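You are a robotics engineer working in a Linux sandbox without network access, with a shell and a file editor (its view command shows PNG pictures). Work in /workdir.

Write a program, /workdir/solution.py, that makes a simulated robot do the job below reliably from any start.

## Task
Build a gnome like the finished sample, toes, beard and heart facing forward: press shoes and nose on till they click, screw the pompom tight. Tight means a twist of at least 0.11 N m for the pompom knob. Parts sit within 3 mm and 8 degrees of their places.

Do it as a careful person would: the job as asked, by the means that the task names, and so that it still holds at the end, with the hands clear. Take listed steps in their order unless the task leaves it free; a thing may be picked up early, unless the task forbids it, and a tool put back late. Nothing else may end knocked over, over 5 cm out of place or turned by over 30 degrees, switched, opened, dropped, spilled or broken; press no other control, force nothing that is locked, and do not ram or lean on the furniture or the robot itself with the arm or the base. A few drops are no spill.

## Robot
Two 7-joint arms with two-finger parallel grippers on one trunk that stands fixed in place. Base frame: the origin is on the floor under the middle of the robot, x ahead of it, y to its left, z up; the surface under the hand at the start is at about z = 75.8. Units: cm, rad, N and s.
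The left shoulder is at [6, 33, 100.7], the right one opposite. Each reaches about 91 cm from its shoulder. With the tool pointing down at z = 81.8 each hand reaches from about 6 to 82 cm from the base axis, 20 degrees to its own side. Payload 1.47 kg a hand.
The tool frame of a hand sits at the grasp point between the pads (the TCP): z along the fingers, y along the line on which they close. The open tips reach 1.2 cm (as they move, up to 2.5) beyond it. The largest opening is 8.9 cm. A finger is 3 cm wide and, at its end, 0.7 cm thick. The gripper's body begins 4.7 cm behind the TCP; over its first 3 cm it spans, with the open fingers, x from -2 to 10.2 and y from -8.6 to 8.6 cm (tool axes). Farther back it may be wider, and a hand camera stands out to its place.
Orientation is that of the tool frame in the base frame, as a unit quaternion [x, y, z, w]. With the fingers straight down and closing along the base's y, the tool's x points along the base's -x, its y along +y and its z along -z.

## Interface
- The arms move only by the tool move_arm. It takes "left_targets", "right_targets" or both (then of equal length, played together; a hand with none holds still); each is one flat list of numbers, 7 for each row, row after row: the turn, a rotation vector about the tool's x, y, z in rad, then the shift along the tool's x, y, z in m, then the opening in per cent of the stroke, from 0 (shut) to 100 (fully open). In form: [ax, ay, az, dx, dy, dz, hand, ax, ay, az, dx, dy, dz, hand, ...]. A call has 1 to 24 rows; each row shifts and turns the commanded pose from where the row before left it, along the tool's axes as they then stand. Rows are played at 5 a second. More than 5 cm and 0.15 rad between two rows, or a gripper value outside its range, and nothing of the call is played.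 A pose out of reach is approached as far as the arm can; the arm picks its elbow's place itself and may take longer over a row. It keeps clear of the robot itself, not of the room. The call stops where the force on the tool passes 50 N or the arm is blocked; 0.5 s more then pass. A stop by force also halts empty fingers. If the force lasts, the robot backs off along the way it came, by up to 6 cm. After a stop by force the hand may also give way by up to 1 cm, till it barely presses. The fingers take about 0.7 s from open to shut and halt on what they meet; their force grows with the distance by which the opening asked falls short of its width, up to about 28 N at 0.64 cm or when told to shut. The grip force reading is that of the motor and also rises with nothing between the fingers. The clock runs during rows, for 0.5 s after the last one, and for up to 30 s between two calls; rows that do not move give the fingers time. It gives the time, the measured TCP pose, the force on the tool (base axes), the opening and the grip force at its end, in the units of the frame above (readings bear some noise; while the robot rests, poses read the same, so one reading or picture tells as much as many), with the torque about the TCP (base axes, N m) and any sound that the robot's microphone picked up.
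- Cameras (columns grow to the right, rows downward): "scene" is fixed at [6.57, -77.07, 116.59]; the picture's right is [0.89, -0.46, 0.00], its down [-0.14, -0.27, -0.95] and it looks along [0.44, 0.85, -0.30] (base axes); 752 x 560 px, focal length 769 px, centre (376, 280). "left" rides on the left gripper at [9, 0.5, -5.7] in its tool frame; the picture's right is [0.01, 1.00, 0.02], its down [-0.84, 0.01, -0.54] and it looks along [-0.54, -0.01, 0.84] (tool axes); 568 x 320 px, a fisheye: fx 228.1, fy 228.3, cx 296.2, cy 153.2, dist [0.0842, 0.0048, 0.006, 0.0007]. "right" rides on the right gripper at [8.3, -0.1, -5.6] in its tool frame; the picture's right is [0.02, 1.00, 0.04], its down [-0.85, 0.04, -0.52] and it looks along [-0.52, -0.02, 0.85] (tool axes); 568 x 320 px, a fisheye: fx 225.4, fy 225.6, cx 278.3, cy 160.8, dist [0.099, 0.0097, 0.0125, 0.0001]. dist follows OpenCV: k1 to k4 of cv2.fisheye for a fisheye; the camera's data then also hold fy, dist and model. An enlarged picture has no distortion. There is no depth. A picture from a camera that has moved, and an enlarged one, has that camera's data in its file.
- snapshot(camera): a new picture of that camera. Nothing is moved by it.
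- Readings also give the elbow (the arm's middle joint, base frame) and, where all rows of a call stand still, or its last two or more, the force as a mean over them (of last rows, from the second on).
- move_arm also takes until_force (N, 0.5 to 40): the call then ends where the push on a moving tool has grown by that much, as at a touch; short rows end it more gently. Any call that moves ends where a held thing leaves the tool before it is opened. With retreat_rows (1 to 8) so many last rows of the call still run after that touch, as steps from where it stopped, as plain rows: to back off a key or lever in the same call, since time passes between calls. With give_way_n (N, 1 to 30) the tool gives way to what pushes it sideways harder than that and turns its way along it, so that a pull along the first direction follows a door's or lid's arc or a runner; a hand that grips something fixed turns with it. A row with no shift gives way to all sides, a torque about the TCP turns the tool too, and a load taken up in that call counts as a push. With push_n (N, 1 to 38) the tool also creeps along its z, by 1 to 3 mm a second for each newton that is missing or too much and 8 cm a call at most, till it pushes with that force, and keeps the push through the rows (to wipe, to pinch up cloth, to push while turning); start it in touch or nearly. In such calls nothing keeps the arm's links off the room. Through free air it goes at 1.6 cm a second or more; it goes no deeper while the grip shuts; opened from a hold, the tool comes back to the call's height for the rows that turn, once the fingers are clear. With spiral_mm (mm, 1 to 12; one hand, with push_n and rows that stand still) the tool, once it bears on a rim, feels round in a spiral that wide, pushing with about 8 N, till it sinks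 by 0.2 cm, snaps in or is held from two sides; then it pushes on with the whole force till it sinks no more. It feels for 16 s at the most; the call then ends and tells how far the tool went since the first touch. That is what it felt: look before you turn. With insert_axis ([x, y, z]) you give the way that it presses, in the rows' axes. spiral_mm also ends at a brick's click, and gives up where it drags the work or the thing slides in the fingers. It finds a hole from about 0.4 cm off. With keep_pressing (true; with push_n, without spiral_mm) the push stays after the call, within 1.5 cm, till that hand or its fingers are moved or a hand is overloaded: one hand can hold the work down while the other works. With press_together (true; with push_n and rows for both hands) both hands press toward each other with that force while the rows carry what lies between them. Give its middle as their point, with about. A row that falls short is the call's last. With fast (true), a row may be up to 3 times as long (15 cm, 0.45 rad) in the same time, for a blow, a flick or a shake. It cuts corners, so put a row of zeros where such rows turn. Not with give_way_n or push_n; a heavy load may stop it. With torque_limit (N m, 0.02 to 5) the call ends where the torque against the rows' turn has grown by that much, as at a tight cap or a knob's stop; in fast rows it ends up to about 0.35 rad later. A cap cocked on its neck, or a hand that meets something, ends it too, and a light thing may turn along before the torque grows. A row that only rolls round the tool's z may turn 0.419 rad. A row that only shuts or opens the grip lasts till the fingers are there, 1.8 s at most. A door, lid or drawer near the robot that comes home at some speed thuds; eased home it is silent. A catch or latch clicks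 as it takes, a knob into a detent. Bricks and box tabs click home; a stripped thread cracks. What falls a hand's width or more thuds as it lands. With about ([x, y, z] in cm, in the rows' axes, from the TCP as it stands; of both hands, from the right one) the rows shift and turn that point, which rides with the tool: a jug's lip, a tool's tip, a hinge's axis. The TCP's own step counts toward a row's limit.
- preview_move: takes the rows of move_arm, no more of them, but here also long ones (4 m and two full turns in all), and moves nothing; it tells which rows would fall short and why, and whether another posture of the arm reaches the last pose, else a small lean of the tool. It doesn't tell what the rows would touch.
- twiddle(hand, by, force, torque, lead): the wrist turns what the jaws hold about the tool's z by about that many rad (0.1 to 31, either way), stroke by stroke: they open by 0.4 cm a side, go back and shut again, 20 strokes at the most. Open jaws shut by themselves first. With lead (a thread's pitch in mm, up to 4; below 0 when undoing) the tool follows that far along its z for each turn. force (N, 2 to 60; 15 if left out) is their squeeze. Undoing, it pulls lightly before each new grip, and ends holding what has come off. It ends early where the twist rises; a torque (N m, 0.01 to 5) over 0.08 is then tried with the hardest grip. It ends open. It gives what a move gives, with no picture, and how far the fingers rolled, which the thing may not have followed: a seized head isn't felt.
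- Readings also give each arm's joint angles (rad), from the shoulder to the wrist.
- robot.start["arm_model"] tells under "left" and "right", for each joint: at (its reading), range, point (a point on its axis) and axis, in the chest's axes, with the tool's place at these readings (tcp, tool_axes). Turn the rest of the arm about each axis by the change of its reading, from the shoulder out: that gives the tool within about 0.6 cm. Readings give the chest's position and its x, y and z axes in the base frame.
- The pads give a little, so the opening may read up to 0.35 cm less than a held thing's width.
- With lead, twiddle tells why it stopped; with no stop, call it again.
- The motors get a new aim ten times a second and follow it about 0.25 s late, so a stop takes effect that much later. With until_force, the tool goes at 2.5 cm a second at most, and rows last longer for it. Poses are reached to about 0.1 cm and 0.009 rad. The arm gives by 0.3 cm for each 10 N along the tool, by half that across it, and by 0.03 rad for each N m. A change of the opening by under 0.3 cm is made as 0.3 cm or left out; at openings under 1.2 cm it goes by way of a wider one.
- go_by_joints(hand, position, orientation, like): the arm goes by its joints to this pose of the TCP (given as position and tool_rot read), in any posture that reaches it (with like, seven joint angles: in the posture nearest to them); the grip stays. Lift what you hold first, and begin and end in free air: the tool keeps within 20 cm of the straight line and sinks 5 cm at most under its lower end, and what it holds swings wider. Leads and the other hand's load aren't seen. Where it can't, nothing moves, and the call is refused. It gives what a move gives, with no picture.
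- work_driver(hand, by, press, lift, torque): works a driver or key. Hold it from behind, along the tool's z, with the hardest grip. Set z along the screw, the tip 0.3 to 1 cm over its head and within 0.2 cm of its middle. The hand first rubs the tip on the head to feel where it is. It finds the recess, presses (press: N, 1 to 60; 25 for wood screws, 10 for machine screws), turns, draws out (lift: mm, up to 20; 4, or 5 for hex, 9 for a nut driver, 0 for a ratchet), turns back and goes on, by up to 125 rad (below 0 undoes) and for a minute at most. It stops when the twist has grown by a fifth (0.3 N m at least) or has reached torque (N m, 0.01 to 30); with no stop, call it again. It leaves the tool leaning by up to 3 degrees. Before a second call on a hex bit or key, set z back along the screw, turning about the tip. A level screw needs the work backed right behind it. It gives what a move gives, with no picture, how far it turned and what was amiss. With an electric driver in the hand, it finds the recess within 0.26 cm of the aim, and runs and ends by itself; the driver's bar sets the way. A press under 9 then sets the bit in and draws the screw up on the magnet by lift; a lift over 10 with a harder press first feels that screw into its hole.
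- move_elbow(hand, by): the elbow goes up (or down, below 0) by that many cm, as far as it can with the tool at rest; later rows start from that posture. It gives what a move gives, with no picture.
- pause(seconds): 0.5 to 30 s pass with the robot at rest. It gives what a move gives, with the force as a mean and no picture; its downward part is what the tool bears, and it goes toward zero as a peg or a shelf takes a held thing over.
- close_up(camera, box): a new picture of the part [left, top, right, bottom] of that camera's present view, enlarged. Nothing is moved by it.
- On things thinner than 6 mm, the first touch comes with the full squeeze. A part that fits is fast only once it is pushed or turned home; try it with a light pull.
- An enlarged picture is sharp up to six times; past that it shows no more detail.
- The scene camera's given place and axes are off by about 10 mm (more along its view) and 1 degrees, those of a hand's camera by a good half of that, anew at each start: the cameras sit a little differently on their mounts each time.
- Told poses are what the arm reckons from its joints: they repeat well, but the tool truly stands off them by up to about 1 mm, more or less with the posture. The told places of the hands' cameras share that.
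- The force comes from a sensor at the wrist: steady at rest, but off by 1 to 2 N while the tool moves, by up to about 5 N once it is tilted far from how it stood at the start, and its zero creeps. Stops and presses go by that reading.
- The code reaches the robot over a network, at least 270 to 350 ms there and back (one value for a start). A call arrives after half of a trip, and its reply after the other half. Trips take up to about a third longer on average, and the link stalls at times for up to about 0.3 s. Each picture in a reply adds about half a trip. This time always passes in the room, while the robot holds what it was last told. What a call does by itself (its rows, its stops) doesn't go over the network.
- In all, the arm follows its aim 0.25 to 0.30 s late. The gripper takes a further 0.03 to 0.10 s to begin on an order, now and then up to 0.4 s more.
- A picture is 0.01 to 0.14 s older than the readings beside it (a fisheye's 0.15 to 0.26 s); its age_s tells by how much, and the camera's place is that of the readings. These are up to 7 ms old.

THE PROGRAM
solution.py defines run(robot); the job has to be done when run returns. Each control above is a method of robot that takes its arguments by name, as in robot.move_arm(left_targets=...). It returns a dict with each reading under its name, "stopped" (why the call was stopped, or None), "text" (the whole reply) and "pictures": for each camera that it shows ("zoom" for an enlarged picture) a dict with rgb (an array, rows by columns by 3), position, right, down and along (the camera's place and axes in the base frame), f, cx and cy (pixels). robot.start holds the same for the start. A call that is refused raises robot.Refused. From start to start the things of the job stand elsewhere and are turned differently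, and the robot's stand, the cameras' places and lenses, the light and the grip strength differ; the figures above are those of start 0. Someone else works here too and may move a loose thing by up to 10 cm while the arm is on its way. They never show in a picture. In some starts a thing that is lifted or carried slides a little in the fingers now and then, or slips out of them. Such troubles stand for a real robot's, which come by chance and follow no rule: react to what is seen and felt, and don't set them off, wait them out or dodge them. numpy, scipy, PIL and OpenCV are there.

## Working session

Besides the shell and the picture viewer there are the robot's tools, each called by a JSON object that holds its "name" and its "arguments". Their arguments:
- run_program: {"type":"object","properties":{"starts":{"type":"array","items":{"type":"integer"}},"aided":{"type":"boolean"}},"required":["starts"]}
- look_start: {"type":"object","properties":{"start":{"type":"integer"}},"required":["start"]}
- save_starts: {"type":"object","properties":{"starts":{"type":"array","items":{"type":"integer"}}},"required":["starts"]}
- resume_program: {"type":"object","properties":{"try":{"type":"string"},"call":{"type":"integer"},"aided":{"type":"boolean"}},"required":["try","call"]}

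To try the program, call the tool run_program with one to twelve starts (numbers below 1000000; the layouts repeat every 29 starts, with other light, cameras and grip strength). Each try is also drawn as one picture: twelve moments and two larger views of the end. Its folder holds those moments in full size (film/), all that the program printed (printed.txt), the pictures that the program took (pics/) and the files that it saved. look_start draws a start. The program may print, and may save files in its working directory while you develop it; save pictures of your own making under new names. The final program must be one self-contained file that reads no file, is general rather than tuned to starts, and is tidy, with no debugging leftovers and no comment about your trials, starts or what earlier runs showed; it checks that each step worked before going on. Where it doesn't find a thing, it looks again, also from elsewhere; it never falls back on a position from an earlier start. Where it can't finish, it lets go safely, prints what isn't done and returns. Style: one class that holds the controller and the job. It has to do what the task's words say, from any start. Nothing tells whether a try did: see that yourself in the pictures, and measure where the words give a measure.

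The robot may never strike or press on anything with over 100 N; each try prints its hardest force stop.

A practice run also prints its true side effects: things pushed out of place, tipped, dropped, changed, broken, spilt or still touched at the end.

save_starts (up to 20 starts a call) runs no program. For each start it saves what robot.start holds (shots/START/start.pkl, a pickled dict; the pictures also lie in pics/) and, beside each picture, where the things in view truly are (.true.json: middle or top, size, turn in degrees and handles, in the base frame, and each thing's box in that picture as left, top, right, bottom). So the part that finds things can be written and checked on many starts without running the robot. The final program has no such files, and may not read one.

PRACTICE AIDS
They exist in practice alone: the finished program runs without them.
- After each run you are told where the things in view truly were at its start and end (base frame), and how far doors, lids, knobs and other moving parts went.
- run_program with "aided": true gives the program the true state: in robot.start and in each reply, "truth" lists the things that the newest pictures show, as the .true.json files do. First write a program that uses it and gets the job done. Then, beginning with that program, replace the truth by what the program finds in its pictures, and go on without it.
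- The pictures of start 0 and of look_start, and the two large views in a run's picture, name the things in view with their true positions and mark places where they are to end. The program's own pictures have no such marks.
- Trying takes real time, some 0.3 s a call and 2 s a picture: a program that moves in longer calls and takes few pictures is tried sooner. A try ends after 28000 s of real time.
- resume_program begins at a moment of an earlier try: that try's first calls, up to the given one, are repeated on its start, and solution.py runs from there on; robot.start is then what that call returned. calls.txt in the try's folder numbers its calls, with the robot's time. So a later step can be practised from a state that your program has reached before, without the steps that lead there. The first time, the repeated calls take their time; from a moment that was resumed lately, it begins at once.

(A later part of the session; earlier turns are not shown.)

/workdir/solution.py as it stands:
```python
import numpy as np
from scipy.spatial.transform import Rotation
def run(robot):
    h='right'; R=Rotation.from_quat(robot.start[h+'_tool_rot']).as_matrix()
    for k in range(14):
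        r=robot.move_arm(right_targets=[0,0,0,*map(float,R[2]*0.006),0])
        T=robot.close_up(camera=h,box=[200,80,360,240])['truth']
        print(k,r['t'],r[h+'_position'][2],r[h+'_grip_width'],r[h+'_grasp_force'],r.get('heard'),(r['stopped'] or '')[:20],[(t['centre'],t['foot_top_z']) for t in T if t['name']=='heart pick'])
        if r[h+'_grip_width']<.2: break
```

```bash
cd /workdir; ls dev; wc -l dev/*.py; cat dev/mk.sh
```

```text
aid.py
core.py
det.py
e1.py
ed.py
geo.py
job.py
ld.py
lg.sh
mini.py
mk.sh
mkreplay.py
mock.py
old
rundev.py
st.py
t_col.py
t_det.py
t_dev.py
t_meet.py
t_plan.py
t_route.py
t_s.py
t_shape.py
t_shape2.py
vis.py
x1.py
   100 dev/aid.py
   216 dev/core.py
   103 dev/det.py
   414 dev/e1.py
     4 dev/ed.py
   102 dev/geo.py
   905 dev/job.py
    87 dev/ld.py
    16 dev/mini.py
    12 dev/mkreplay.py
    62 dev/mock.py
     5 dev/rundev.py
    16 dev/st.py
    23 dev/t_col.py
    22 dev/t_det.py
     6 dev/t_dev.py
    11 dev/t_meet.py
    17 dev/t_plan.py
    11 dev/t_route.py
     3 dev/t_s.py
    38 dev/t_shape.py
    13 dev/t_shape2.py
   176 dev/vis.py
    11 dev/x1.py
  2373 total
#!/bin/sh
cd /workdir/dev; cat core.py vis.py geo.py det.py job.py "$@" > ../solution.py
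```

```bash
cd /workdir/dev; cat core.py; cat geo.py
```

```text
"""Builds the gnome: finds the parts with the hand cameras, fits them one by one and checks each."""
from collections import Counter, namedtuple
from functools import lru_cache
from itertools import chain, product

import cv2
import numpy as np
from scipy import ndimage
from scipy.sparse import coo_matrix
from scipy.sparse.csgraph import connected_components
from scipy.spatial import ConvexHull, cKDTree
from scipy.spatial.transform import Rotation

HANDS = ("left", "right")
OTHER = {"left": "right", "right": "left"}
UP = np.array([0.0, 0.0, 1.0])
rad = np.radians

def unit(v):
    v = np.asarray(v, float)
    return v / np.maximum(np.linalg.norm(v, axis=-1, keepdims=True), 1e-12)

def turn(vector):
    return Rotation.from_rotvec(vector).as_matrix()

def turn_of(matrix):
    return Rotation.from_matrix(matrix).as_rotvec()

def frame(position=(0, 0, 0), rotation=np.eye(3)):
    pose = np.eye(4)
    pose[:3, :3], pose[:3, 3] = rotation, position
    return pose

def shifted(pose, shift):
    return frame(shift) @ pose

def carry(pose, points):
    return np.asarray(points, float) @ pose[:3, :3].T + pose[:3, 3]

inverse = np.linalg.inv

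def yawed(degrees):
    return turn([0, 0, rad(degrees)])

def yaw_of(pose):
    return np.degrees(np.arctan2(pose[1, 0], pose[0, 0]))

def pointing(heading, tilt=0.0, roll=0.0):
    return yawed(heading) @ turn([rad(roll), 0, 0]) @ turn([0, -rad(tilt), 0]) @ np.diag([-1.0, 1.0, -1.0])

def cross(a, b):
    return a[..., [1, 2, 0]] * b[..., [2, 0, 1]] - a[..., [2, 0, 1]] * b[..., [1, 2, 0]]

Arm = namedtuple("Arm", "at low high points axes tool side")

def read_arm(start, hand):
    model, chest = start["arm_model"][hand], np.array(start["chest position"])
    limits = np.array(model["range"])
    axes = Rotation.from_matrix(np.array(model["tool_axes"]).T).as_matrix()
    return Arm(np.array(model["at"]), limits[:, 0], limits[:, 1], model["point"] + chest, unit(model["axis"]),
               frame(model["tcp"] + chest, axes), 1 if hand == "left" else -1)

def forward(arm, joints):
    joints = np.atleast_2d(joints)
    count = len(joints)
    rotation, shift = np.tile(np.eye(3), (count, 1, 1)), np.zeros((count, 3))
    points, axes = np.empty((count, 7, 3)), np.empty((count, 7, 3))
    for j in range(7):
        points[:, j], axes[:, j] = rotation @ arm.points[j] + shift, rotation @ arm.axes[j]
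        skew, angle = np.cross(np.eye(3), arm.axes[j]), (joints[:, j] - arm.at[j])[:, None, None]
        rotation = rotation @ (np.eye(3) + np.sin(angle) * skew + (1 - np.cos(angle)) * (skew @ skew))
        shift = points[:, j] - rotation @ arm.points[j]
    tool = np.tile(np.eye(4), (count, 1, 1))
    tool[:, :3, :3], tool[:, :3, 3] = rotation @ arm.tool[:3, :3], rotation @ arm.tool[:3, 3] + shift
    return tool, points, axes

def solve_joints(arm, goals, joints, steps=30, relax=0.0):
    joints = np.array(joints, float)
    for step in range(steps + 1):
        tool, points, axes = forward(arm, joints)
        error = np.hstack([(goals[:, :3, 3] - tool[:, :3, 3]) / 30,
                           turn_of(goals[:, :3, :3] @ tool[:, :3, :3].transpose(0, 2, 1))])
        miss = np.linalg.norm(error, axis=1)
        if step == steps:
            return joints, miss < 0.002
        jacobian = np.concatenate([cross(axes, tool[:, None, :3, 3] - points) / 30, axes], 2).transpose(0, 2, 1)
        drift = np.zeros_like(joints)
        if step < steps - 6:
            drift = relax * (np.maximum(arm.low + 0.5 - joints, 0) - np.maximum(joints - arm.high + 0.5, 0))
            drift[:, 2] -= 0.5 * relax * joints[:, 2]
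            drift[:, 4] -= 0.1 * relax * joints[:, 4]
        gram = jacobian @ jacobian.transpose(0, 2, 1) + (0.0005 + 0.05 * miss)[:, None, None] * np.eye(6)
        wanted = error[..., None] - jacobian @ drift[..., None]
        change = drift + (jacobian.transpose(0, 2, 1) @ np.linalg.solve(gram, wanted))[..., 0]
        change /= np.maximum(np.abs(change).max(1, keepdims=True) / 0.5, 1)
        joints = np.clip(joints + change, arm.low + 0.02, arm.high - 0.02)

def comfort(arm, joints):
    """How far a posture is from joint limits and from the stretched arm, in rad."""
    return np.minimum(np.minimum(joints - arm.low, arm.high - joints).min(-1), joints[..., 3] - 0.4)

def posture_for(arm, goals):
    """Elbow-up joint angles for each tool pose, and whether they reach it."""
    wrist = goals[:, :3, 3] - 24.7 * goals[:, :3, 2] - arm.points[0]
    joints = np.tile([0.0, 0.0, 0.0, 1.7, 0.0, 1.2, 0.0], (len(goals), 1))
    joints[:, 0] = -arm.side * np.arctan2(wrist[:, 1], wrist[:, 0])
    twist = forward(arm, joints)[0][:, :3, :3].transpose(0, 2, 1) @ goals[:, :3, :3]
    joints[:, 6] = -arm.side * np.arctan2(twist[:, 1, 0] - twist[:, 0, 1], twist[:, 0, 0] + twist[:, 1, 1])
    endless = arm._replace(low=np.r_[arm.low[:6], -99], high=np.r_[arm.high[:6], 99])
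    joints = solve_joints(endless, goals, joints, 14, 0.5)[0]
    joints[:, 6] = (joints[:, 6] + np.pi) % (2 * np.pi) - np.pi
    return solve_joints(arm, goals, joints, 22, 0.6)

def fingertip(opening):
    """How far the fingertips reach beyond the TCP at this opening."""
    return np.sqrt(5.5 ** 2 - (opening / 2 - 0.894) ** 2) - 3.0

def hand_boxes(opening):
    """The hand as rounded boxes in the tool frame: centre, half sizes, radius."""
    tip, y = fingertip(opening), opening / 2
    boxes = [(0, 0, -7, 1.4, 4.4, 1.5, 0.8), (0, 0, -10.5, 1.9, 4.2, 1.5, 1), (0, 0, -14, 1.7, 3, 1.5, 2),
             (-4.4, 0, -10, 1.25, 1.4, 2, 0), (9.2, 0, -8.2, 0.2, 0.4, 0.2, 1.6), (6, 0, -10.7, 2, 0.3, 1, 0.5)]
    for side in (-1, 1):
        boxes += [(0, side * (y + 0.33), tip - 1.9, 1.5, 0.33, 1.9, 0), (0, side * (y + 0.9), tip - 2.9, 0.85, 0.4, 2, 0),
                  (0, side * (y + 1), tip - 5.2, 0.7, 0.2, 0.6, 0.7), (0, side * (4.2 + 0.62 * y), -5.4 - 0.4 * y, 0.1, 0.8, 0.8, 0.8)]
    return np.array(boxes)

def arm_balls(tool, points, axes, side):
    """The arm's links as balls (x, y, z, radius), the wrist's first."""
    flange = [tool[:, :3, 3] - back * tool[:, :3, 2] for back in (17.5, 21, 24.7, 27)]
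    centres = flange + [(flange[2] + points[:, 5]) / 2] + [points[:, 5] + side * k * axes[:, 4] for k in range(0, 31, 5)]
    centres += [points[:, 3], (points[:, 3] + points[:, 1]) / 2, points[:, 1], points[:, 1] - 11 * UP, points[:, 1] - 22 * UP]
    radii = [4.6, 4.3, 4.3, 4.3, 5.5] + [6] * 7 + [8] * 5
    return np.concatenate([np.stack(centres, 1), np.tile(radii, (len(tool), 1))[..., None]], 2)

def ball_gap(first, second):
    """The least gap between each set of balls in `first` and the balls in `second`."""
    gap = np.linalg.norm(first[:, :, None, :3] - second[..., None, :, :3], axis=-1)
    return (gap - first[:, :, None, 3] - second[..., None, :, 3]).min((1, 2), initial=99)

View = namedtuple("View", "rgb pose f centre covers", defaults=[()])

def project(view, points):
    local = (np.asarray(points, float) - view.pose[:3, 3]) @ view.pose[:3, :3]
    return local[..., :2] / np.maximum(local[..., 2:], 1e-3) * view.f + view.centre

def rays(view, pixels):
    flat = (np.asarray(pixels, float) - view.centre) / view.f
    return unit(np.concatenate([flat, np.ones(flat.shape[:-1] + (1,))], -1) @ view.pose[:3, :3].T)

def told_pose(picture):
    axes = np.array([picture["right"], picture["down"], picture["along"]]).T
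    return frame(picture["position"], Rotation.from_matrix(axes).as_matrix())

def nudge(values):
    return frame(values[3:6], turn(values[:3]))

def meet(origins, directions, track, count):
    """The point nearest to each bundle of rays."""
    across = np.eye(3) - directions[:, :, None] * directions[:, None, :]
    lhs, rhs = np.tile(1e-9 * np.eye(3), (count, 1, 1)), np.zeros((count, 3, 1))
    np.add.at(lhs, track, across)
    np.add.at(rhs, track, across @ origins[..., None])
    return np.linalg.solve(lhs, rhs)[..., 0]

def feature_tracks(views, table):
    sift = cv2.SIFT_create(1200, contrastThreshold=0.02, enable_precise_upscale=True)
    found = []
    for view in views:
        keys, codes = sift.detectAndCompute(cv2.cvtColor(view.rgb, cv2.COLOR_RGB2GRAY), None)
        found.append((np.array([k.pt for k in keys]).reshape(-1, 2), codes))
    first = np.cumsum([0] + [len(pixels) for pixels, _ in found])
    owner = np.repeat(np.arange(len(views)), np.diff(first))
    pixels = np.vstack([pixels for pixels, _ in found])
    sight = np.vstack([rays(view, pixels) for view, (pixels, _) in zip(views, found)])
    origin = np.array([view.pose[:3, 3] for view in views])[owner]
    reach = (table - origin[:, 2]) / np.minimum(sight[:, 2], -1e-3)
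    ground = origin + reach[:, None] * sight
    links = []
    for i in range(len(views)):
        for j in range(i):
            if min(len(found[i][0]), len(found[j][0])) < 2:
                continue
            pairs = cv2.BFMatcher().knnMatch(found[i][1], found[j][1], k=2)
            links += [(first[i] + a.queryIdx, first[j] + a.trainIdx) for a, b in pairs if a.distance < 0.75 * b.distance]
    links = np.array(links).reshape(-1, 2)
    links = links[(np.linalg.norm(ground[links[:, 0]] - ground[links[:, 1]], axis=1) < 4) & (reach[links].max(1) < 90)]
    graph = coo_matrix((np.ones(len(links)), links.T), shape=(len(owner),) * 2)
    label = connected_components(graph, directed=False)[1]
    size = np.bincount(label)
    distinct = np.bincount(np.unique(label * len(views) + owner) // len(views))
    keep = ((size >= 2) & (size == distinct))[label]
    return owner[keep], pixels[keep], np.unique(label[keep], return_inverse=True)[1]

def calibrate(views, table):
    owner, pixels, track = feature_tracks(views, table)
    count = track.max() + 1
    focal, centre = np.array([v.f for v in views])[owner], np.array([v.centre for v in views])[owner]
    local = unit(np.c_[(pixels - centre) / focal[:, None], np.ones(len(owner))])
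    spread = np.r_[[0.01] * 3, 0.4, 0.4, 1.0, np.tile([0.0007] * 3 + [0.04] * 3, len(views))]
    def misses(x):
        change = (x * spread).reshape(-1, 6)
        poses = np.array([v.pose @ nudge(change[0]) @ nudge(c) for v, c in zip(views, change[1:])])[owner]
        sight = (poses[:, :3, :3] @ local[..., None])[..., 0]
        points = meet(poses[:, :3, 3], sight, track, count)
        return (unit(points[track] - poses[:, :3, 3]) - sight) * focal[:, None], points
    x = np.zeros(len(spread))
    for scale in (8, 4, 2, 1, 0.6, 0.5, 0.5):
        miss = misses(x)[0]
        worst = np.zeros(count)
        np.maximum.at(worst, track, np.linalg.norm(miss, axis=1))
        weight = (1 / (1 + (worst / scale) ** 2) / max(scale, 0.5))[track, None]
        slope = np.array([((misses(x + 1e-3 * e)[0] - miss) * weight).ravel() / 1e-3 for e in np.eye(len(x))])
        x -= np.linalg.solve(slope @ slope.T + np.eye(len(x)), slope @ (miss * weight).ravel() + x)
    return nudge(x[:6] * spread[:6]), misses(x)[1][worst < 1]

FULL = 8.88
TABLE = 75.8
MAT = 0.3
NOWHERE = np.eye(4)
ROUGH_HAND = np.array([(0, 0, -1, 3.5), (0, 4, -6, 4.5), (0, -4, -6, 4.5), (0, 0, -12, 6), (9, 0, -8, 2.5), (0, 3.5, -1, 3), (0, -3.5, -1, 3)])

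def box_balls(box):
    """Balls (x, y, z, radius) that fill a rounded box."""
    radius = box[6] + min(box[3:6].min(), 0.5)
    spans = [np.linspace(-half, half, 1 + int(np.ceil(2 * half / max(1.2 * radius, 0.6) - 1e-6))) for half in box[3:6] + box[6] - radius]
    centres = np.stack(np.meshgrid(*spans), -1).reshape(-1, 3) + box[:3]
    return np.c_[centres, np.full(len(centres), radius)]

@lru_cache
def hand_balls(opening):
    """The hand as balls in the tool frame: its body, and its fingers."""
    filled = [box_balls(box) for box in hand_boxes(opening)]
    return np.vstack([filled[k] for k in (0, 1, 2, 3, 4, 5, 9, 13)]), np.vstack([filled[k] for k in (6, 7, 8, 10, 11, 12)])

def place_balls(tools, balls):
    centres = balls[:, :3] @ tools[:, :3, :3].transpose(0, 2, 1) + tools[:, None, :3, 3]
    return np.concatenate([centres, np.broadcast_to(balls[:, 3:], centres.shape[:2] + (1,))], 2)

def room(balls, tree, floor=-np.inf):
    """The least gap from each set of balls to the tree's points and to the floor."""
    gap = np.minimum(tree.query(balls[..., :3], distance_upper_bound=11)[0], balls[..., 2] - floor)
    return (gap - balls[..., 3]).min(-1, initial=9)

def thinned(points, spacing):
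    return points[np.unique(np.floor(points / spacing), axis=0, return_index=True)[1]]

def skin(pieces):
    """Points all over the surface of the pieces."""
    triangles = np.vstack([piece.points[ConvexHull(piece.points).simplices] for piece in pieces])
    shares = np.array([(a, b, 8 - a - b) for a in range(9) for b in range(9 - a)]) / 8
    return thinned((shares @ triangles).reshape(-1, 3), 0.4)

SLICE = turned((7.1, 0), (7.1, 2.15))
BULK = {"heart": [block((0, 0, 9.9), np.array((0.7, 0.25, 1.3)))], "base": [SLICE], "sample": [SLICE, turned((6.5, 2.2), (4, 11.5))]}
SKINS = {name: skin(shape + BULK.get(name, [])) for name, shape in SHAPES.items()}

Grasp = namedtuple("Grasp", "tool width cost")

def pinch(width, height, lowest, heading, tilt, cost=0.0, ahead=0.0, at=np.eye(4)):
    """A grasp across a part's z axis at that height, with the fingertips no lower than `lowest`."""
    sin, cos = abs(np.sin(rad(tilt))), np.cos(rad(tilt))
    depth = (height - lowest - (1.5 - ahead * np.sign(tilt)) * sin + 0.45 * (sin + cos - 1)) / cos
    rotation = pointing(heading, tilt)
    return Grasp(at @ frame(height * UP - rotation @ [ahead, 0, fingertip(width) - depth], rotation), width, cost)

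def stick_grasp(tilt):
    """The corners of the fingers on the heart's stick, so that it can be stood up."""
    rotation = pointing(180, tilt)
    corner = rotation @ [-1.05, 0, fingertip(0.6) - 0.45]
    return Grasp(frame([0, 0, 6.6] - corner, rotation), 0.6, abs(tilt - 45) / 60)

GRASPS = {
    "shoe": [pinch(2.5, 1.1, 0.3, 180, tilt, abs(tilt - 5) / 40, 0.005 * tilt - 0.1) for tilt in (0, 7, 14, 21)]
            + [pinch(2.5, 1.1, 0.3, 0, tilt, 0.5 + abs(tilt) / 40, 0.1) for tilt in (0, -7, -14)],
    "nose": [pinch(2.2, 0.9, 0.3, 0, tilt, abs(tilt) / 40, 0.03 * tilt) for tilt in (0, 12, -12, 24, -24)],
    "pompom": [pinch(3.0, 1.3, 0.4, 0, 0)],
    "body": [pinch(5.6, 3.9, 2.3, 0, tilt, abs(tilt - 42) / 50, -0.3) for tilt in (38, 42, 46, 50)],
    "hat": [pinch(4.2, 4.8, 4.2, 0, tilt, abs(tilt) / 20) for tilt in (0, 10, -10)],
    "beard": [pinch(5.6, 1.7, 0.6, back + off, tilt, abs(tilt - 42) / 50 + abs(off) / 100, -0.3)
              for back in (0, 180) for off in (0, 15, -15, 30, -30) for tilt in (38, 42, 46)],
    "heart": [stick_grasp(tilt) for tilt in (45, 35, 55)],
}
NOSE_GRASPS = [pinch(5.6, 1.5, 0.55, heading, tilt, abs(tilt) / 50) for heading in (0, 180) for tilt in (0, 12, -12, 24, -24)]
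ROD_GRASPS = [pinch(0.8, 18.5, 17.5, heading, tilt, abs(tilt) / 50, 0.02 * tilt) for heading in range(0, 360, 30) for tilt in (15, -15, 35, -35)]
SQUEEZING_GRASPS = [pinch(7.9, 1.4, 0.4, heading, tilt, abs(tilt) / 50, at=frame((1.2, 0, 0))) for heading in (90, 270) for tilt in (0, 12, -12, 24, -24)]
SHIFTING_GRASPS = {
    "shoe": [pinch(2.5, 1.1, 0.3, heading, tilt, abs(tilt) / 50, 0.02 * tilt) for heading, tilt in ((0, 14), (0, 28), (180, -14), (180, -28))]
            + [pinch(3.8, 1.1, 0.35, heading, tilt, 0.8 + abs(tilt) / 50, 0.03 * tilt, frame((0.65, 0, 0)))
               for heading in (90, 270) for tilt in (0, 12, -12, 24, -24)],
    "pompom": [pinch(3.0, 1.3, 0.4, 0, tilt, abs(tilt) / 50, 0.025 * tilt) for tilt in (15, -15, 30, -30)],
    "hat": [pinch(4.2, 4.8, 3.9, 0, tilt, abs(tilt) / 20, 0.025 * tilt) for tilt in (25, -25)],
    "body": [pinch(5.6, 4.9, 3.6, 0, tilt, abs(tilt) / 50) for tilt in (0, 20, -20)],
    "beard": NOSE_GRASPS,
    "heart": [pinch(0.6, 0.6, 0.25, heading, 0, 0.3, at=frame((0.6, 0, along), ALONG_X.T)) for heading in (0, 180) for along in (6.5, 4.5)],
}
STEADYING_GRASPS = [pinch(0.0, 2.8, 2.8, heading, tilt, abs(abs(tilt) - 30) / 50, 1.2 * np.sign(tilt), frame((5.4, 0, 0)))
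                    for heading in range(0, 360, 45) for tilt in (30, -30, -45) if tilt * np.cos(rad(heading)) < 1]

def kind(name):
    return name.rstrip("12")

def alike(name, pose):
    """The poses in which the part looks the same."""
    count = SYMMETRY[kind(name)]
    return np.array([pose @ frame(rotation=yawed(360 * k / count)) for k in range(count)])

def penalty(margin, enough):
    return np.where(margin > 0, np.maximum(1 - margin / enough, 0) ** 2, np.inf)

def raised(height, axis=UP):
    """The way along the axis by that much."""
    return lambda tools: shifted(tools, height * axis)

def backed(length):
    """The way back along the fingers by that much."""
    return lambda tools: tools @ frame((0, 0, -length))
```

```bash
cd /workdir/dev; cat vis.py det.py
```

```text
Piece = namedtuple("Piece", "points planes centre radius")

def convex(*clouds):
    points = np.vstack(clouds)
    centre = (points.min(0) + points.max(0)) / 2
    return Piece(points, np.unique(ConvexHull(points).equations.round(4), axis=0), centre, np.linalg.norm(points - centre, axis=1).max())

def moved(piece, pose):
    return Piece(carry(pose, piece.points), piece.planes @ inverse(pose), carry(pose, piece.centre), piece.radius)

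def lathe(*profile, at=np.eye(4), sides=36):
    """Points on a solid turned about z; the profile lists (radius, height)."""
    rings = np.vstack([np.linspace(a, b, 2 + int(np.hypot(*np.subtract(b, a)) / 0.8))[:-1] for a, b in zip(profile, profile[1:])] + [profile[-1]])
    angles = np.linspace(0, 2 * np.pi, sides, endpoint=False)
    return carry(at, np.stack(np.broadcast_arrays(rings[:, :1] * np.cos(angles), rings[:, :1] * np.sin(angles), rings[:, 1:]), -1).reshape(-1, 3))

def turned(*profile, **options):
    return convex(lathe(*profile, **options))

def disc(radius, height, **options):
    return turned((radius, height - 0.005), (radius, height + 0.005), **options)

def bead(radius, middle):
    angles = np.linspace(np.arccos(middle / radius), np.pi - 0.05, 14)
    return turned(*zip(radius * np.sin(angles), middle - radius * np.cos(angles)))

def block(centre, half):
    return convex(np.array(list(np.ndindex(2, 2, 2))) * 2 * np.asarray(half) - half + centre)

def strand(degrees):
    length = 4.35 - 2.75 * abs(degrees) / 60
    rings = [(2.85, 0.35, 0.2), (3.35, -0.6, 0.42), (3.4, -0.55 * length, 0.4), (3.25, -length, 0.08)]
    return convex(*[lathe((size, z), at=frame(rotation=yawed(degrees)) @ frame((out, 0, 0)), sides=8) for out, z, size in rings])

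def lobe(side):
    edge = [(0, 8.25), (1.15, 9.5), (1.62, 10), (1.92, 10.5), (2, 10.9), (1.85, 11.4), (1.5, 11.75), (1.05, 11.87), (0.5, 11.7), (0.2, 11.4), (-0.1, 10.85), (-0.1, 8.5)]
    return convex([(x, side * y, z) for x in (-0.6, 0.6) for y, z in edge])

ALONG_X = turn([0, np.pi / 2, 0])
PEGS = {"shoe1": frame((4.6, 2.0, 2.2)), "shoe2": frame((4.6, -2.0, 2.2))}
SOCKET = frame((1.02, 5.6, 0))
TOE = frame((1.49, 0, 0))
SHAPES = {
    "base": [turned((0.395, 2.2), (0.395, 20.2)), turned((0.37, 20.2), (0.39, 21.25), (0.3, 21.4)), disc(0.31, 2.2, at=SOCKET),
             *[turned((0.3, 0), (0.3, 0.72), (0.18, 0.9), at=peg) for peg in PEGS.values()]],
    "shoe": [turned((1.16, 0), (1.25, 0.2), (1.25, 1.1), (1.09, 1.6), (0.69, 1.95), (0.02, 2.1)),
             turned((0.9, 0), (1.04, 0.19), (1.05, 0.8), (0.8, 1.3), at=TOE), disc(0.8, 1.3, at=TOE)],
    "nose": [bead(1.095, 0.9)],
    "pompom": [bead(1.495, 1.3)],
    "body": [turned((2.4, 0), (2.7, 0.5), (2.8, 2), (2.8, 4.5), (2.68, 5.95), (2.35, 6.6)), disc(2.35, 6.6), disc(0.46, 6.6)],
    "hat": [turned((2.8, 0), (2.9, 0.1), (2.9, 1.45)), turned((2.88, 1.45), (0.95, 8.6), (0.8, 8.8)), disc(0.8, 8.8), disc(0.46, 8.8)],
    "beard": [turned((2.6, 0), (2.8, 0.2), (2.8, 2.4), (2.6, 2.6)), disc(0.46, 2.6),
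              turned((0.3, 3.1), (0.3, 3.72), (0.18, 3.9), at=frame((0, 0, 1.4), ALONG_X)),
              turned((0.63, 2.7), (0.63, 3.1), at=frame((0, 0, 1.4), ALONG_X)), *map(strand, range(-60, 61, 12))],
    "heart": [turned((0.2, 0), (0.3, 0.15), (0.3, 8.5)), lobe(-1), lobe(1)],
    "stand": [turned((0.95, -6.8), (0.95, -0.05)), turned((0.35, 0), (0.35, 1.4))],
}
SEATS = {**PEGS, "body": frame((0, 0, 2.2)), "nose": frame((3.1, 0, 1.4), ALONG_X), "beard": frame((0, 0, 8.8)),
         "heart": SOCKET @ frame((0, 0, 0.65)), "hat": frame((0, 0, 11.4)), "pompom": frame((0, 0, 20.2))}
ENTRIES = {"shoe": 0.9, "nose": 0.9, "heart": 1.55, **{name: 21.4 - SEATS[name][2, 3] for name in ("body", "beard", "hat", "pompom")}}
SYMMETRY = {"base": 1, "sample": 1, "shoe": 1, "beard": 1, "heart": 2, "body": 24, "hat": 24, "nose": 24, "pompom": 24}
SHAPES["sample"] = [moved(piece, SEATS[name]) for name in ("hat", "pompom", "heart") for piece in SHAPES[name]]

def outline(view, points, spacing):
    """Points along the silhouette of a convex cloud, and their outward normals."""
    eye = view.pose[:3, 3]
    points = points[(points - eye) @ view.pose[:3, 2] > 3]
    if len(points) < 4:
        return np.zeros((0, 3)), np.zeros((0, 3))
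    corners = points[cv2.convexHull(project(view, points).astype(np.float32), returnPoints=False)[:, 0]]
    edges = np.roll(corners, -1, 0) - corners
    normals = cross(edges, unit(corners - eye))
    gone = np.r_[0, np.cumsum(np.linalg.norm(normals, axis=1))]
    place = np.interp(np.arange(spacing / 2, gone[-1], spacing), gone, np.arange(len(gone)))
    edge = place.astype(int)
    return corners[edge] + (place - edge)[:, None] * edges[edge], unit(normals[edge])

def hidden(eye, points, pieces, slack=0.3):
    """Whether any of the pieces stands between the eye and each point, or holds the point."""
    sight, covered = points - eye, np.zeros(len(points), bool)
    distance = np.linalg.norm(sight, axis=1)
    for piece in pieces:
        offset = piece.centre - eye
        near = ~covered & (offset @ offset - (sight @ offset / distance) ** 2 < piece.radius ** 2)
        if near.any():
            rate, room = sight[near] @ piece.planes[:, :3].T, -(piece.planes[:, :3] @ eye + piece.planes[:, 3])
            share = room / np.where(np.abs(rate) < 1e-9, 1e-9, rate)
            enter, leave = np.where(rate < 0, share, 0).max(1), np.where(rate >= 0, share, np.inf).min(1)
            covered[near] = (enter < leave) & (enter < 1 - slack / distance[near]) | ((rate - room).max(1) < -0.03)
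    return covered

def inside(view, pixels, border=3):
    return ((pixels > border) & (pixels < np.array(view.rgb.shape[1::-1]) - 1 - border)).all(-1)

def seen_outline(view, pieces, spacing=0.08):
    """The visible outline of the pieces: points and normals."""
    eye, found = view.pose[:3, 3], []
    for piece in pieces:
        points, normals = outline(view, piece.points, spacing)
        keep = inside(view, project(view, points))
        for margin in (-0.06, 0.06):
            keep[keep] = ~hidden(eye, (points + margin * normals)[keep], [other for other in pieces if other is not piece] + list(view.covers))
        found.append(np.hstack([points, normals])[keep])
    return np.hsplit(np.vstack(found), 2)

def sample(image, pixels):
    pixels = pixels.astype(np.float32)
    return cv2.remap(image, pixels[..., 0], pixels[..., 1], cv2.INTER_LINEAR, borderMode=cv2.BORDER_REPLICATE)

def edge_strength(view, points, normals, reach):
    """How strong an edge lies at each of 41 steps across the outline, from -reach to reach."""
    if not len(points):
        return np.zeros((0, 41))
    along = cross(normals, unit(points - view.pose[:3, 3]))
    lines = points[:, None] + np.linspace(-1.05, 1.05, 43)[:, None] * reach * normals[:, None]
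    image = cv2.GaussianBlur(view.rgb.astype(np.float32), (0, 0), 0.8)
    colours = np.mean([sample(image, project(view, lines + side * along[:, None])) for side in (-0.03, 0, 0.03)], 0)
    pixels = view.f * reach / 10 / np.linalg.norm(points - view.pose[:3, 3], axis=1, keepdims=True)
    return np.linalg.norm(colours[:, 2:] - colours[:, :-2], axis=2) / np.minimum(pixels / 0.6, 1)

Fit = namedtuple("Fit", "pose swell support length")

def fit_pose(shape, pose, views, spread, about=None, swell=0.0, debug=None):
    """Fits a part's outline to the edges in the views.

    `spread` is the prior uncertainty of the turn (3) and shift (3) in the frame `about`, and of the outline's swell."""
    about = pose if about is None else about
    spread, x, chance = np.array(spread, float), np.zeros(7), np.random.default_rng(0)
    def placed(x):
        return about @ nudge(x * spread) @ inverse(about) @ pose
    reach = np.clip(2.5 * max(spread[3:6].max(), 2 * spread[:3].max()), 0.3, 2.0)
    for reach in [*np.geomspace(reach, 0.25, 3), 0.2, 0.2, 0.2]:
        slopes, strengths, keep = [], [], []
        for view in views:
            points, normals = seen_outline(view, [moved(piece, placed(x)) for piece in shape])
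            points = points + (swell + x[6] * spread[6]) * normals
            strengths.append(edge_strength(view, points, normals, reach))
            lever, push = points - carry(about, (x * spread)[3:6]), normals @ about[:3, :3]
            slopes.append(np.c_[cross(lever @ about[:3, :3], push), push, np.ones(len(points))] * spread)
            keep.append((points, normals))
        if sum(map(len, slopes)) < 10:
            return Fit(pose, swell, 0.0, 0.0)
        slope, strength = np.vstack(slopes), np.vstack(strengths)
        rows, steps = np.arange(len(slope)), np.linspace(-reach, reach, 41)
        if reach > 0.21:
            merit = strength / (strength + 15)
            merit = cv2.GaussianBlur(merit - merit.mean(1, keepdims=True), (5, 1), 1.0)
            middle, scatter = np.zeros(7), np.linalg.inv(np.eye(7) + slope.T @ slope / len(slope) / (reach / 3) ** 2)
            for _ in range(5):
                tries = np.vstack([middle, chance.multivariate_normal(middle, scatter, 300)])
                columns = np.clip(np.rint(20 + tries @ slope.T * 20 / reach), 0, 40).astype(int)
                best = tries[np.argsort(0.3 * ((x + tries) ** 2).sum(1) - merit[rows, columns].sum(1))[:20]]
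                middle, scatter = best[:8].mean(0), np.cov(best.T) + 0.1 * scatter
            x = x + middle
            continue
        peaks = np.pad((strength[:, 1:-1] >= strength[:, :-2]) & (strength[:, 1:-1] > strength[:, 2:]), ((0, 0), (1, 1)))
        peak = np.clip((peaks * strength / (strength + 15) * np.exp(-0.5 * (steps / 0.08) ** 2)).argmax(1), 1, 39)
        before, top, after = (strength[rows, peak + k] for k in (-1, 0, 1))
        offset = steps[peak] + reach / 20 * np.clip(0.5 * (after - before) / np.maximum(2 * top - before - after, 1e-6), -0.5, 0.5)
        change = np.zeros(7)
        for _ in range(4):
            miss = offset - slope @ change
            weight = 150 * top ** 2 / (top ** 2 + 5 ** 2) / (1 + (miss / 0.04) ** 2) ** 2
            change = np.linalg.solve(slope.T * weight @ slope + np.eye(7), slope.T @ (weight * offset) - x)
        x = x + change
    good = (np.abs(miss) < 0.06) & (top > 4)
    if debug is not None: debug.update(keep=keep, miss=miss, top=top, good=good, x=x, sd=np.sqrt(np.diag(np.linalg.inv(slope.T * weight @ slope + np.eye(7))))*spread)
    return Fit(placed(x), swell + x[6] * spread[6], good.mean(), 0.08 * len(good))

def hand_blockers(tool, opening):
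    """The hand as pieces that may hide something: six of its body, then those of its fingers."""
    return [moved(block(box[:3], box[3:6] + box[6] + 0.08), tool) for box in hand_boxes(opening)]

def ball_blocker(ball):
    return turned(*ball[3] * np.array([(0.4, -0.9), (0.9, -0.4), (0.9, 0.4), (0.4, 0.9)]), at=frame(ball[:3]), sides=8)

CELL = 0.4
GRID = np.stack(np.meshgrid(np.arange(15, 100, CELL), np.arange(-62, 70, CELL), indexing="ij"), -1)
Look = namedtuple("Look", "mark merit patches")
LOOKS = {
    "base": Look((0, 0, 2.2), 0.17, [(6.5, 7.3, 9.5, 0.95, 0.03, -0.17)]),
    "sample": Look((0, 0, 2.2), 0.14, [(6.5, 7.3, 9.5, 0.7, 0.1, -0.1)]),
    "hat": Look((0, 0, 2.0), 0.25, [(2.5, 3.2, 4.4, 0.8, 0.48, 0.15)]),
    "body": Look((0, 0, 5.5), 0.22, [(2.6, 3.1, 4.4, 0.7, 0.0, 0.0)]),
    "beard": Look((0, 0, 2.6), 0.13, [(0.2, 0.9, 2.5, -1.0, 0.1, -0.1), (2.6, 3.1, 4.4, 0.5, -0.08, 0.06)]),
    "heart": Look((0, 0, 10.4), 0.3, [(1.3, 2.1, 3.0, 0.9, 1.05, 0.25)]),
    "pompom": Look((0, 0, 1.3), 0.3, [(1.3, 1.7, 2.7, 0.95, -0.03, -0.02)]),
    "nose": Look((0, 0, 0.9), 0.35, [(0.9, 1.3, 2.3, 0.95, 0.08, -0.15)]),
    "shoe": Look((0.6, 0, 1.0), 0.2, [(1.2, 1.9, 2.9, 0.4, 0.32, -0.22)]),
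}
RESTS = {"beard": [frame((0, 0, 6.8))], "heart": [frame((0, 0, 0.6), ALONG_X)]}

def paint(image, view, pieces, value, border):
    for piece in pieces:
        ahead = piece.points[(piece.points - view.pose[:3, 3]) @ view.pose[:3, 2] > 1]
        if len(ahead):
            hull = cv2.convexHull(np.rint(np.clip(project(view, ahead), -9999, 9999)).astype(np.int32))
            cv2.fillConvexPoly(image, hull, value)
            cv2.polylines(image, [hull], True, value, border)
    return image

def tones(view):
    """Brightness, redness and blueness on a log scale; NaN where the view is covered."""
    red, green, blue = cv2.split(np.log(cv2.GaussianBlur(view.rgb.astype(np.float32), (0, 0), 1.5) + 8))
    return paint(cv2.merge([np.maximum(red, 4), red - green, blue - green]), view, view.covers, [np.nan] * 3, 5)

def layer(views, images, height, grid=GRID):
    """What each image shows at the grid's points at that height; NaN where it does not see them."""
    points = np.dstack([grid, np.full(grid.shape[:2], height)])
    return np.array([cv2.remap(image, np.clip(project(view, points), -9, 9999).astype(np.float32), None, cv2.INTER_NEAREST, borderValue=[np.nan] * 3)
                     for view, image in zip(views, images)])

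def blobs(views, patches, height):
    """The places where the views agree on such patches at that height, with their scores, the likeliest first."""
    stack = layer(views, map(tones, views), height)
    count = np.isfinite(stack).sum(0)
    seen = (count >= 2).astype(np.float32)
    agreed = np.nan_to_num(np.take_along_axis(np.sort(stack, 0), np.maximum(count - 1, 0)[None] // 2, 0)[0])
    score = seen[..., 0] * np.minimum(count[..., 0] / 4, 1) ** 0.3
    for inner, gap, outer, *contrast in patches:
        reach = int(outer / CELL)
        distance = CELL * np.hypot(*np.mgrid[-reach:reach + 1, -reach:reach + 1])
        means, scatter = [], 0
        for kernel, weight in (distance <= inner, 0.5), ((distance >= gap) & (distance <= outer), 2):
            share, first, second = (cv2.filter2D(seen * agreed ** power, -1, kernel / kernel.sum()) for power in range(3))
            means.append(first / np.maximum(share, 0.01))
            scatter = scatter + weight * np.abs(second / np.maximum(share, 0.01) - means[-1] ** 2) @ [1, 3, 3] + (1 - share[..., 0]) ** 3
        found, wanted = (means[0] - means[1]) * [1, 2, 2], np.array(contrast) * [1, 2, 2]
        match = found @ wanted / (wanted @ wanted)
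        stray = ((found - match[..., None] * wanted) ** 2).sum(-1)
        score = score * (np.tanh(np.maximum(match, 0)) / np.sqrt(1 + 6 * (scatter + stray) / (wanted @ wanted))) ** (1 / len(patches))
    peaks = (score == ndimage.maximum_filter(score, 2 * reach + 1)) & (score > 0.18)
    return sorted(zip(score[peaks], np.c_[GRID[peaks], np.full(peaks.sum(), height)]), key=lambda peak: -peak[0])

def evidence(views, pieces):
    """How much of the pieces' outline lies on edges."""
    strength = np.concatenate([edge_strength(view, *seen_outline(view, pieces, 0.16), 0.3).max(1) for view in views])
    return (strength / (strength + 20) - 0.3).sum()

def facing(views, point):
    """The views that show the point, the closest first."""
    seeing = [view for view in views if inside(view, project(view, point), 30) and not hidden(view.pose[:3, 3], point[None], view.covers)[0]]
    return sorted(seeing, key=lambda view: np.linalg.norm(view.pose[:3, 3] - point) / view.f)

def recognise(views, name, shape, rest, point):
    """The fit of the part in that resting pose with its mark at the point, turned as suits the views best."""
    views = facing(views, point)[:5]
    pose = shifted(rest, point - carry(rest, LOOKS[kind(name)].mark))
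    if len(views) < 2:
        return Fit(pose, 0, 0, 0)
    turning = SYMMETRY[kind(name)] < 3 or abs(rest[2, 2]) < 0.99
    if turning:
        pose = max((frame(point, yawed(yaw)) @ shifted(pose, -point) for yaw in range(0, 360, 6)),
                   key=lambda pose: evidence(views[:4], [moved(piece, pose) for piece in shape]))
    return fit_pose(shape, pose, views, [0.001, 0.001, 0.1 if turning else 0.001, 0.35, 0.35, 0.1, 0.01], frame(point))

def carve(views, known, table, bench):
    """Points in the low things that lie about besides the known pieces: what most views show warmer or brighter than the bench."""
    grid, heights, masks = GRID[::2, ::2], table + np.arange(1, 5.6, 0.75), []
    for view in views:
        image = tones(view)
        bare = layer([view], [image], table, bench[None])[0, 0]
        bare = bare[np.isfinite(bare[:, 0])]
        bright, red, blue = cv2.split(image - np.median(bare, 0) if len(bare) > 10 else image * np.nan)
        mask = ((red - blue > 0.2) | (red > 0.25) | (bright > 0.6) & (blue < 0.13)) & (image[..., 0] > 4.1)
        masks.append(paint(np.where(np.isnan(bright), bright, mask), view, known, 0.4, 9))
    stack = np.array([layer(views, masks, height, grid) for height in heights])
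    count = np.isfinite(stack).sum(1)
    level, *cell = np.nonzero(np.minimum.accumulate((count >= 2) & (np.nansum(stack, 1) > 0.7 * count)))
    return np.c_[grid[tuple(cell)], heights[level]]

def mat_edge(view, table):
    """How far ahead the blue cutting mat begins; the parts lie in front of it."""
    bright, red, blue = np.moveaxis(layer([view], [tones(view)], table)[0], -1, 0)
    lane = np.isfinite(bright) & (np.abs(GRID[..., 1] - view.pose[1, 3]) < 12)
    bluish = lane & (bright > 4) & (blue > np.nanpercentile(blue, 30) + 0.12)
    rows = ndimage.uniform_filter1d(bluish.sum(1) / np.maximum(lane.sum(1), 1), 9) > 0.3
    return GRID[rows, 0, 0].min(initial=85)
```

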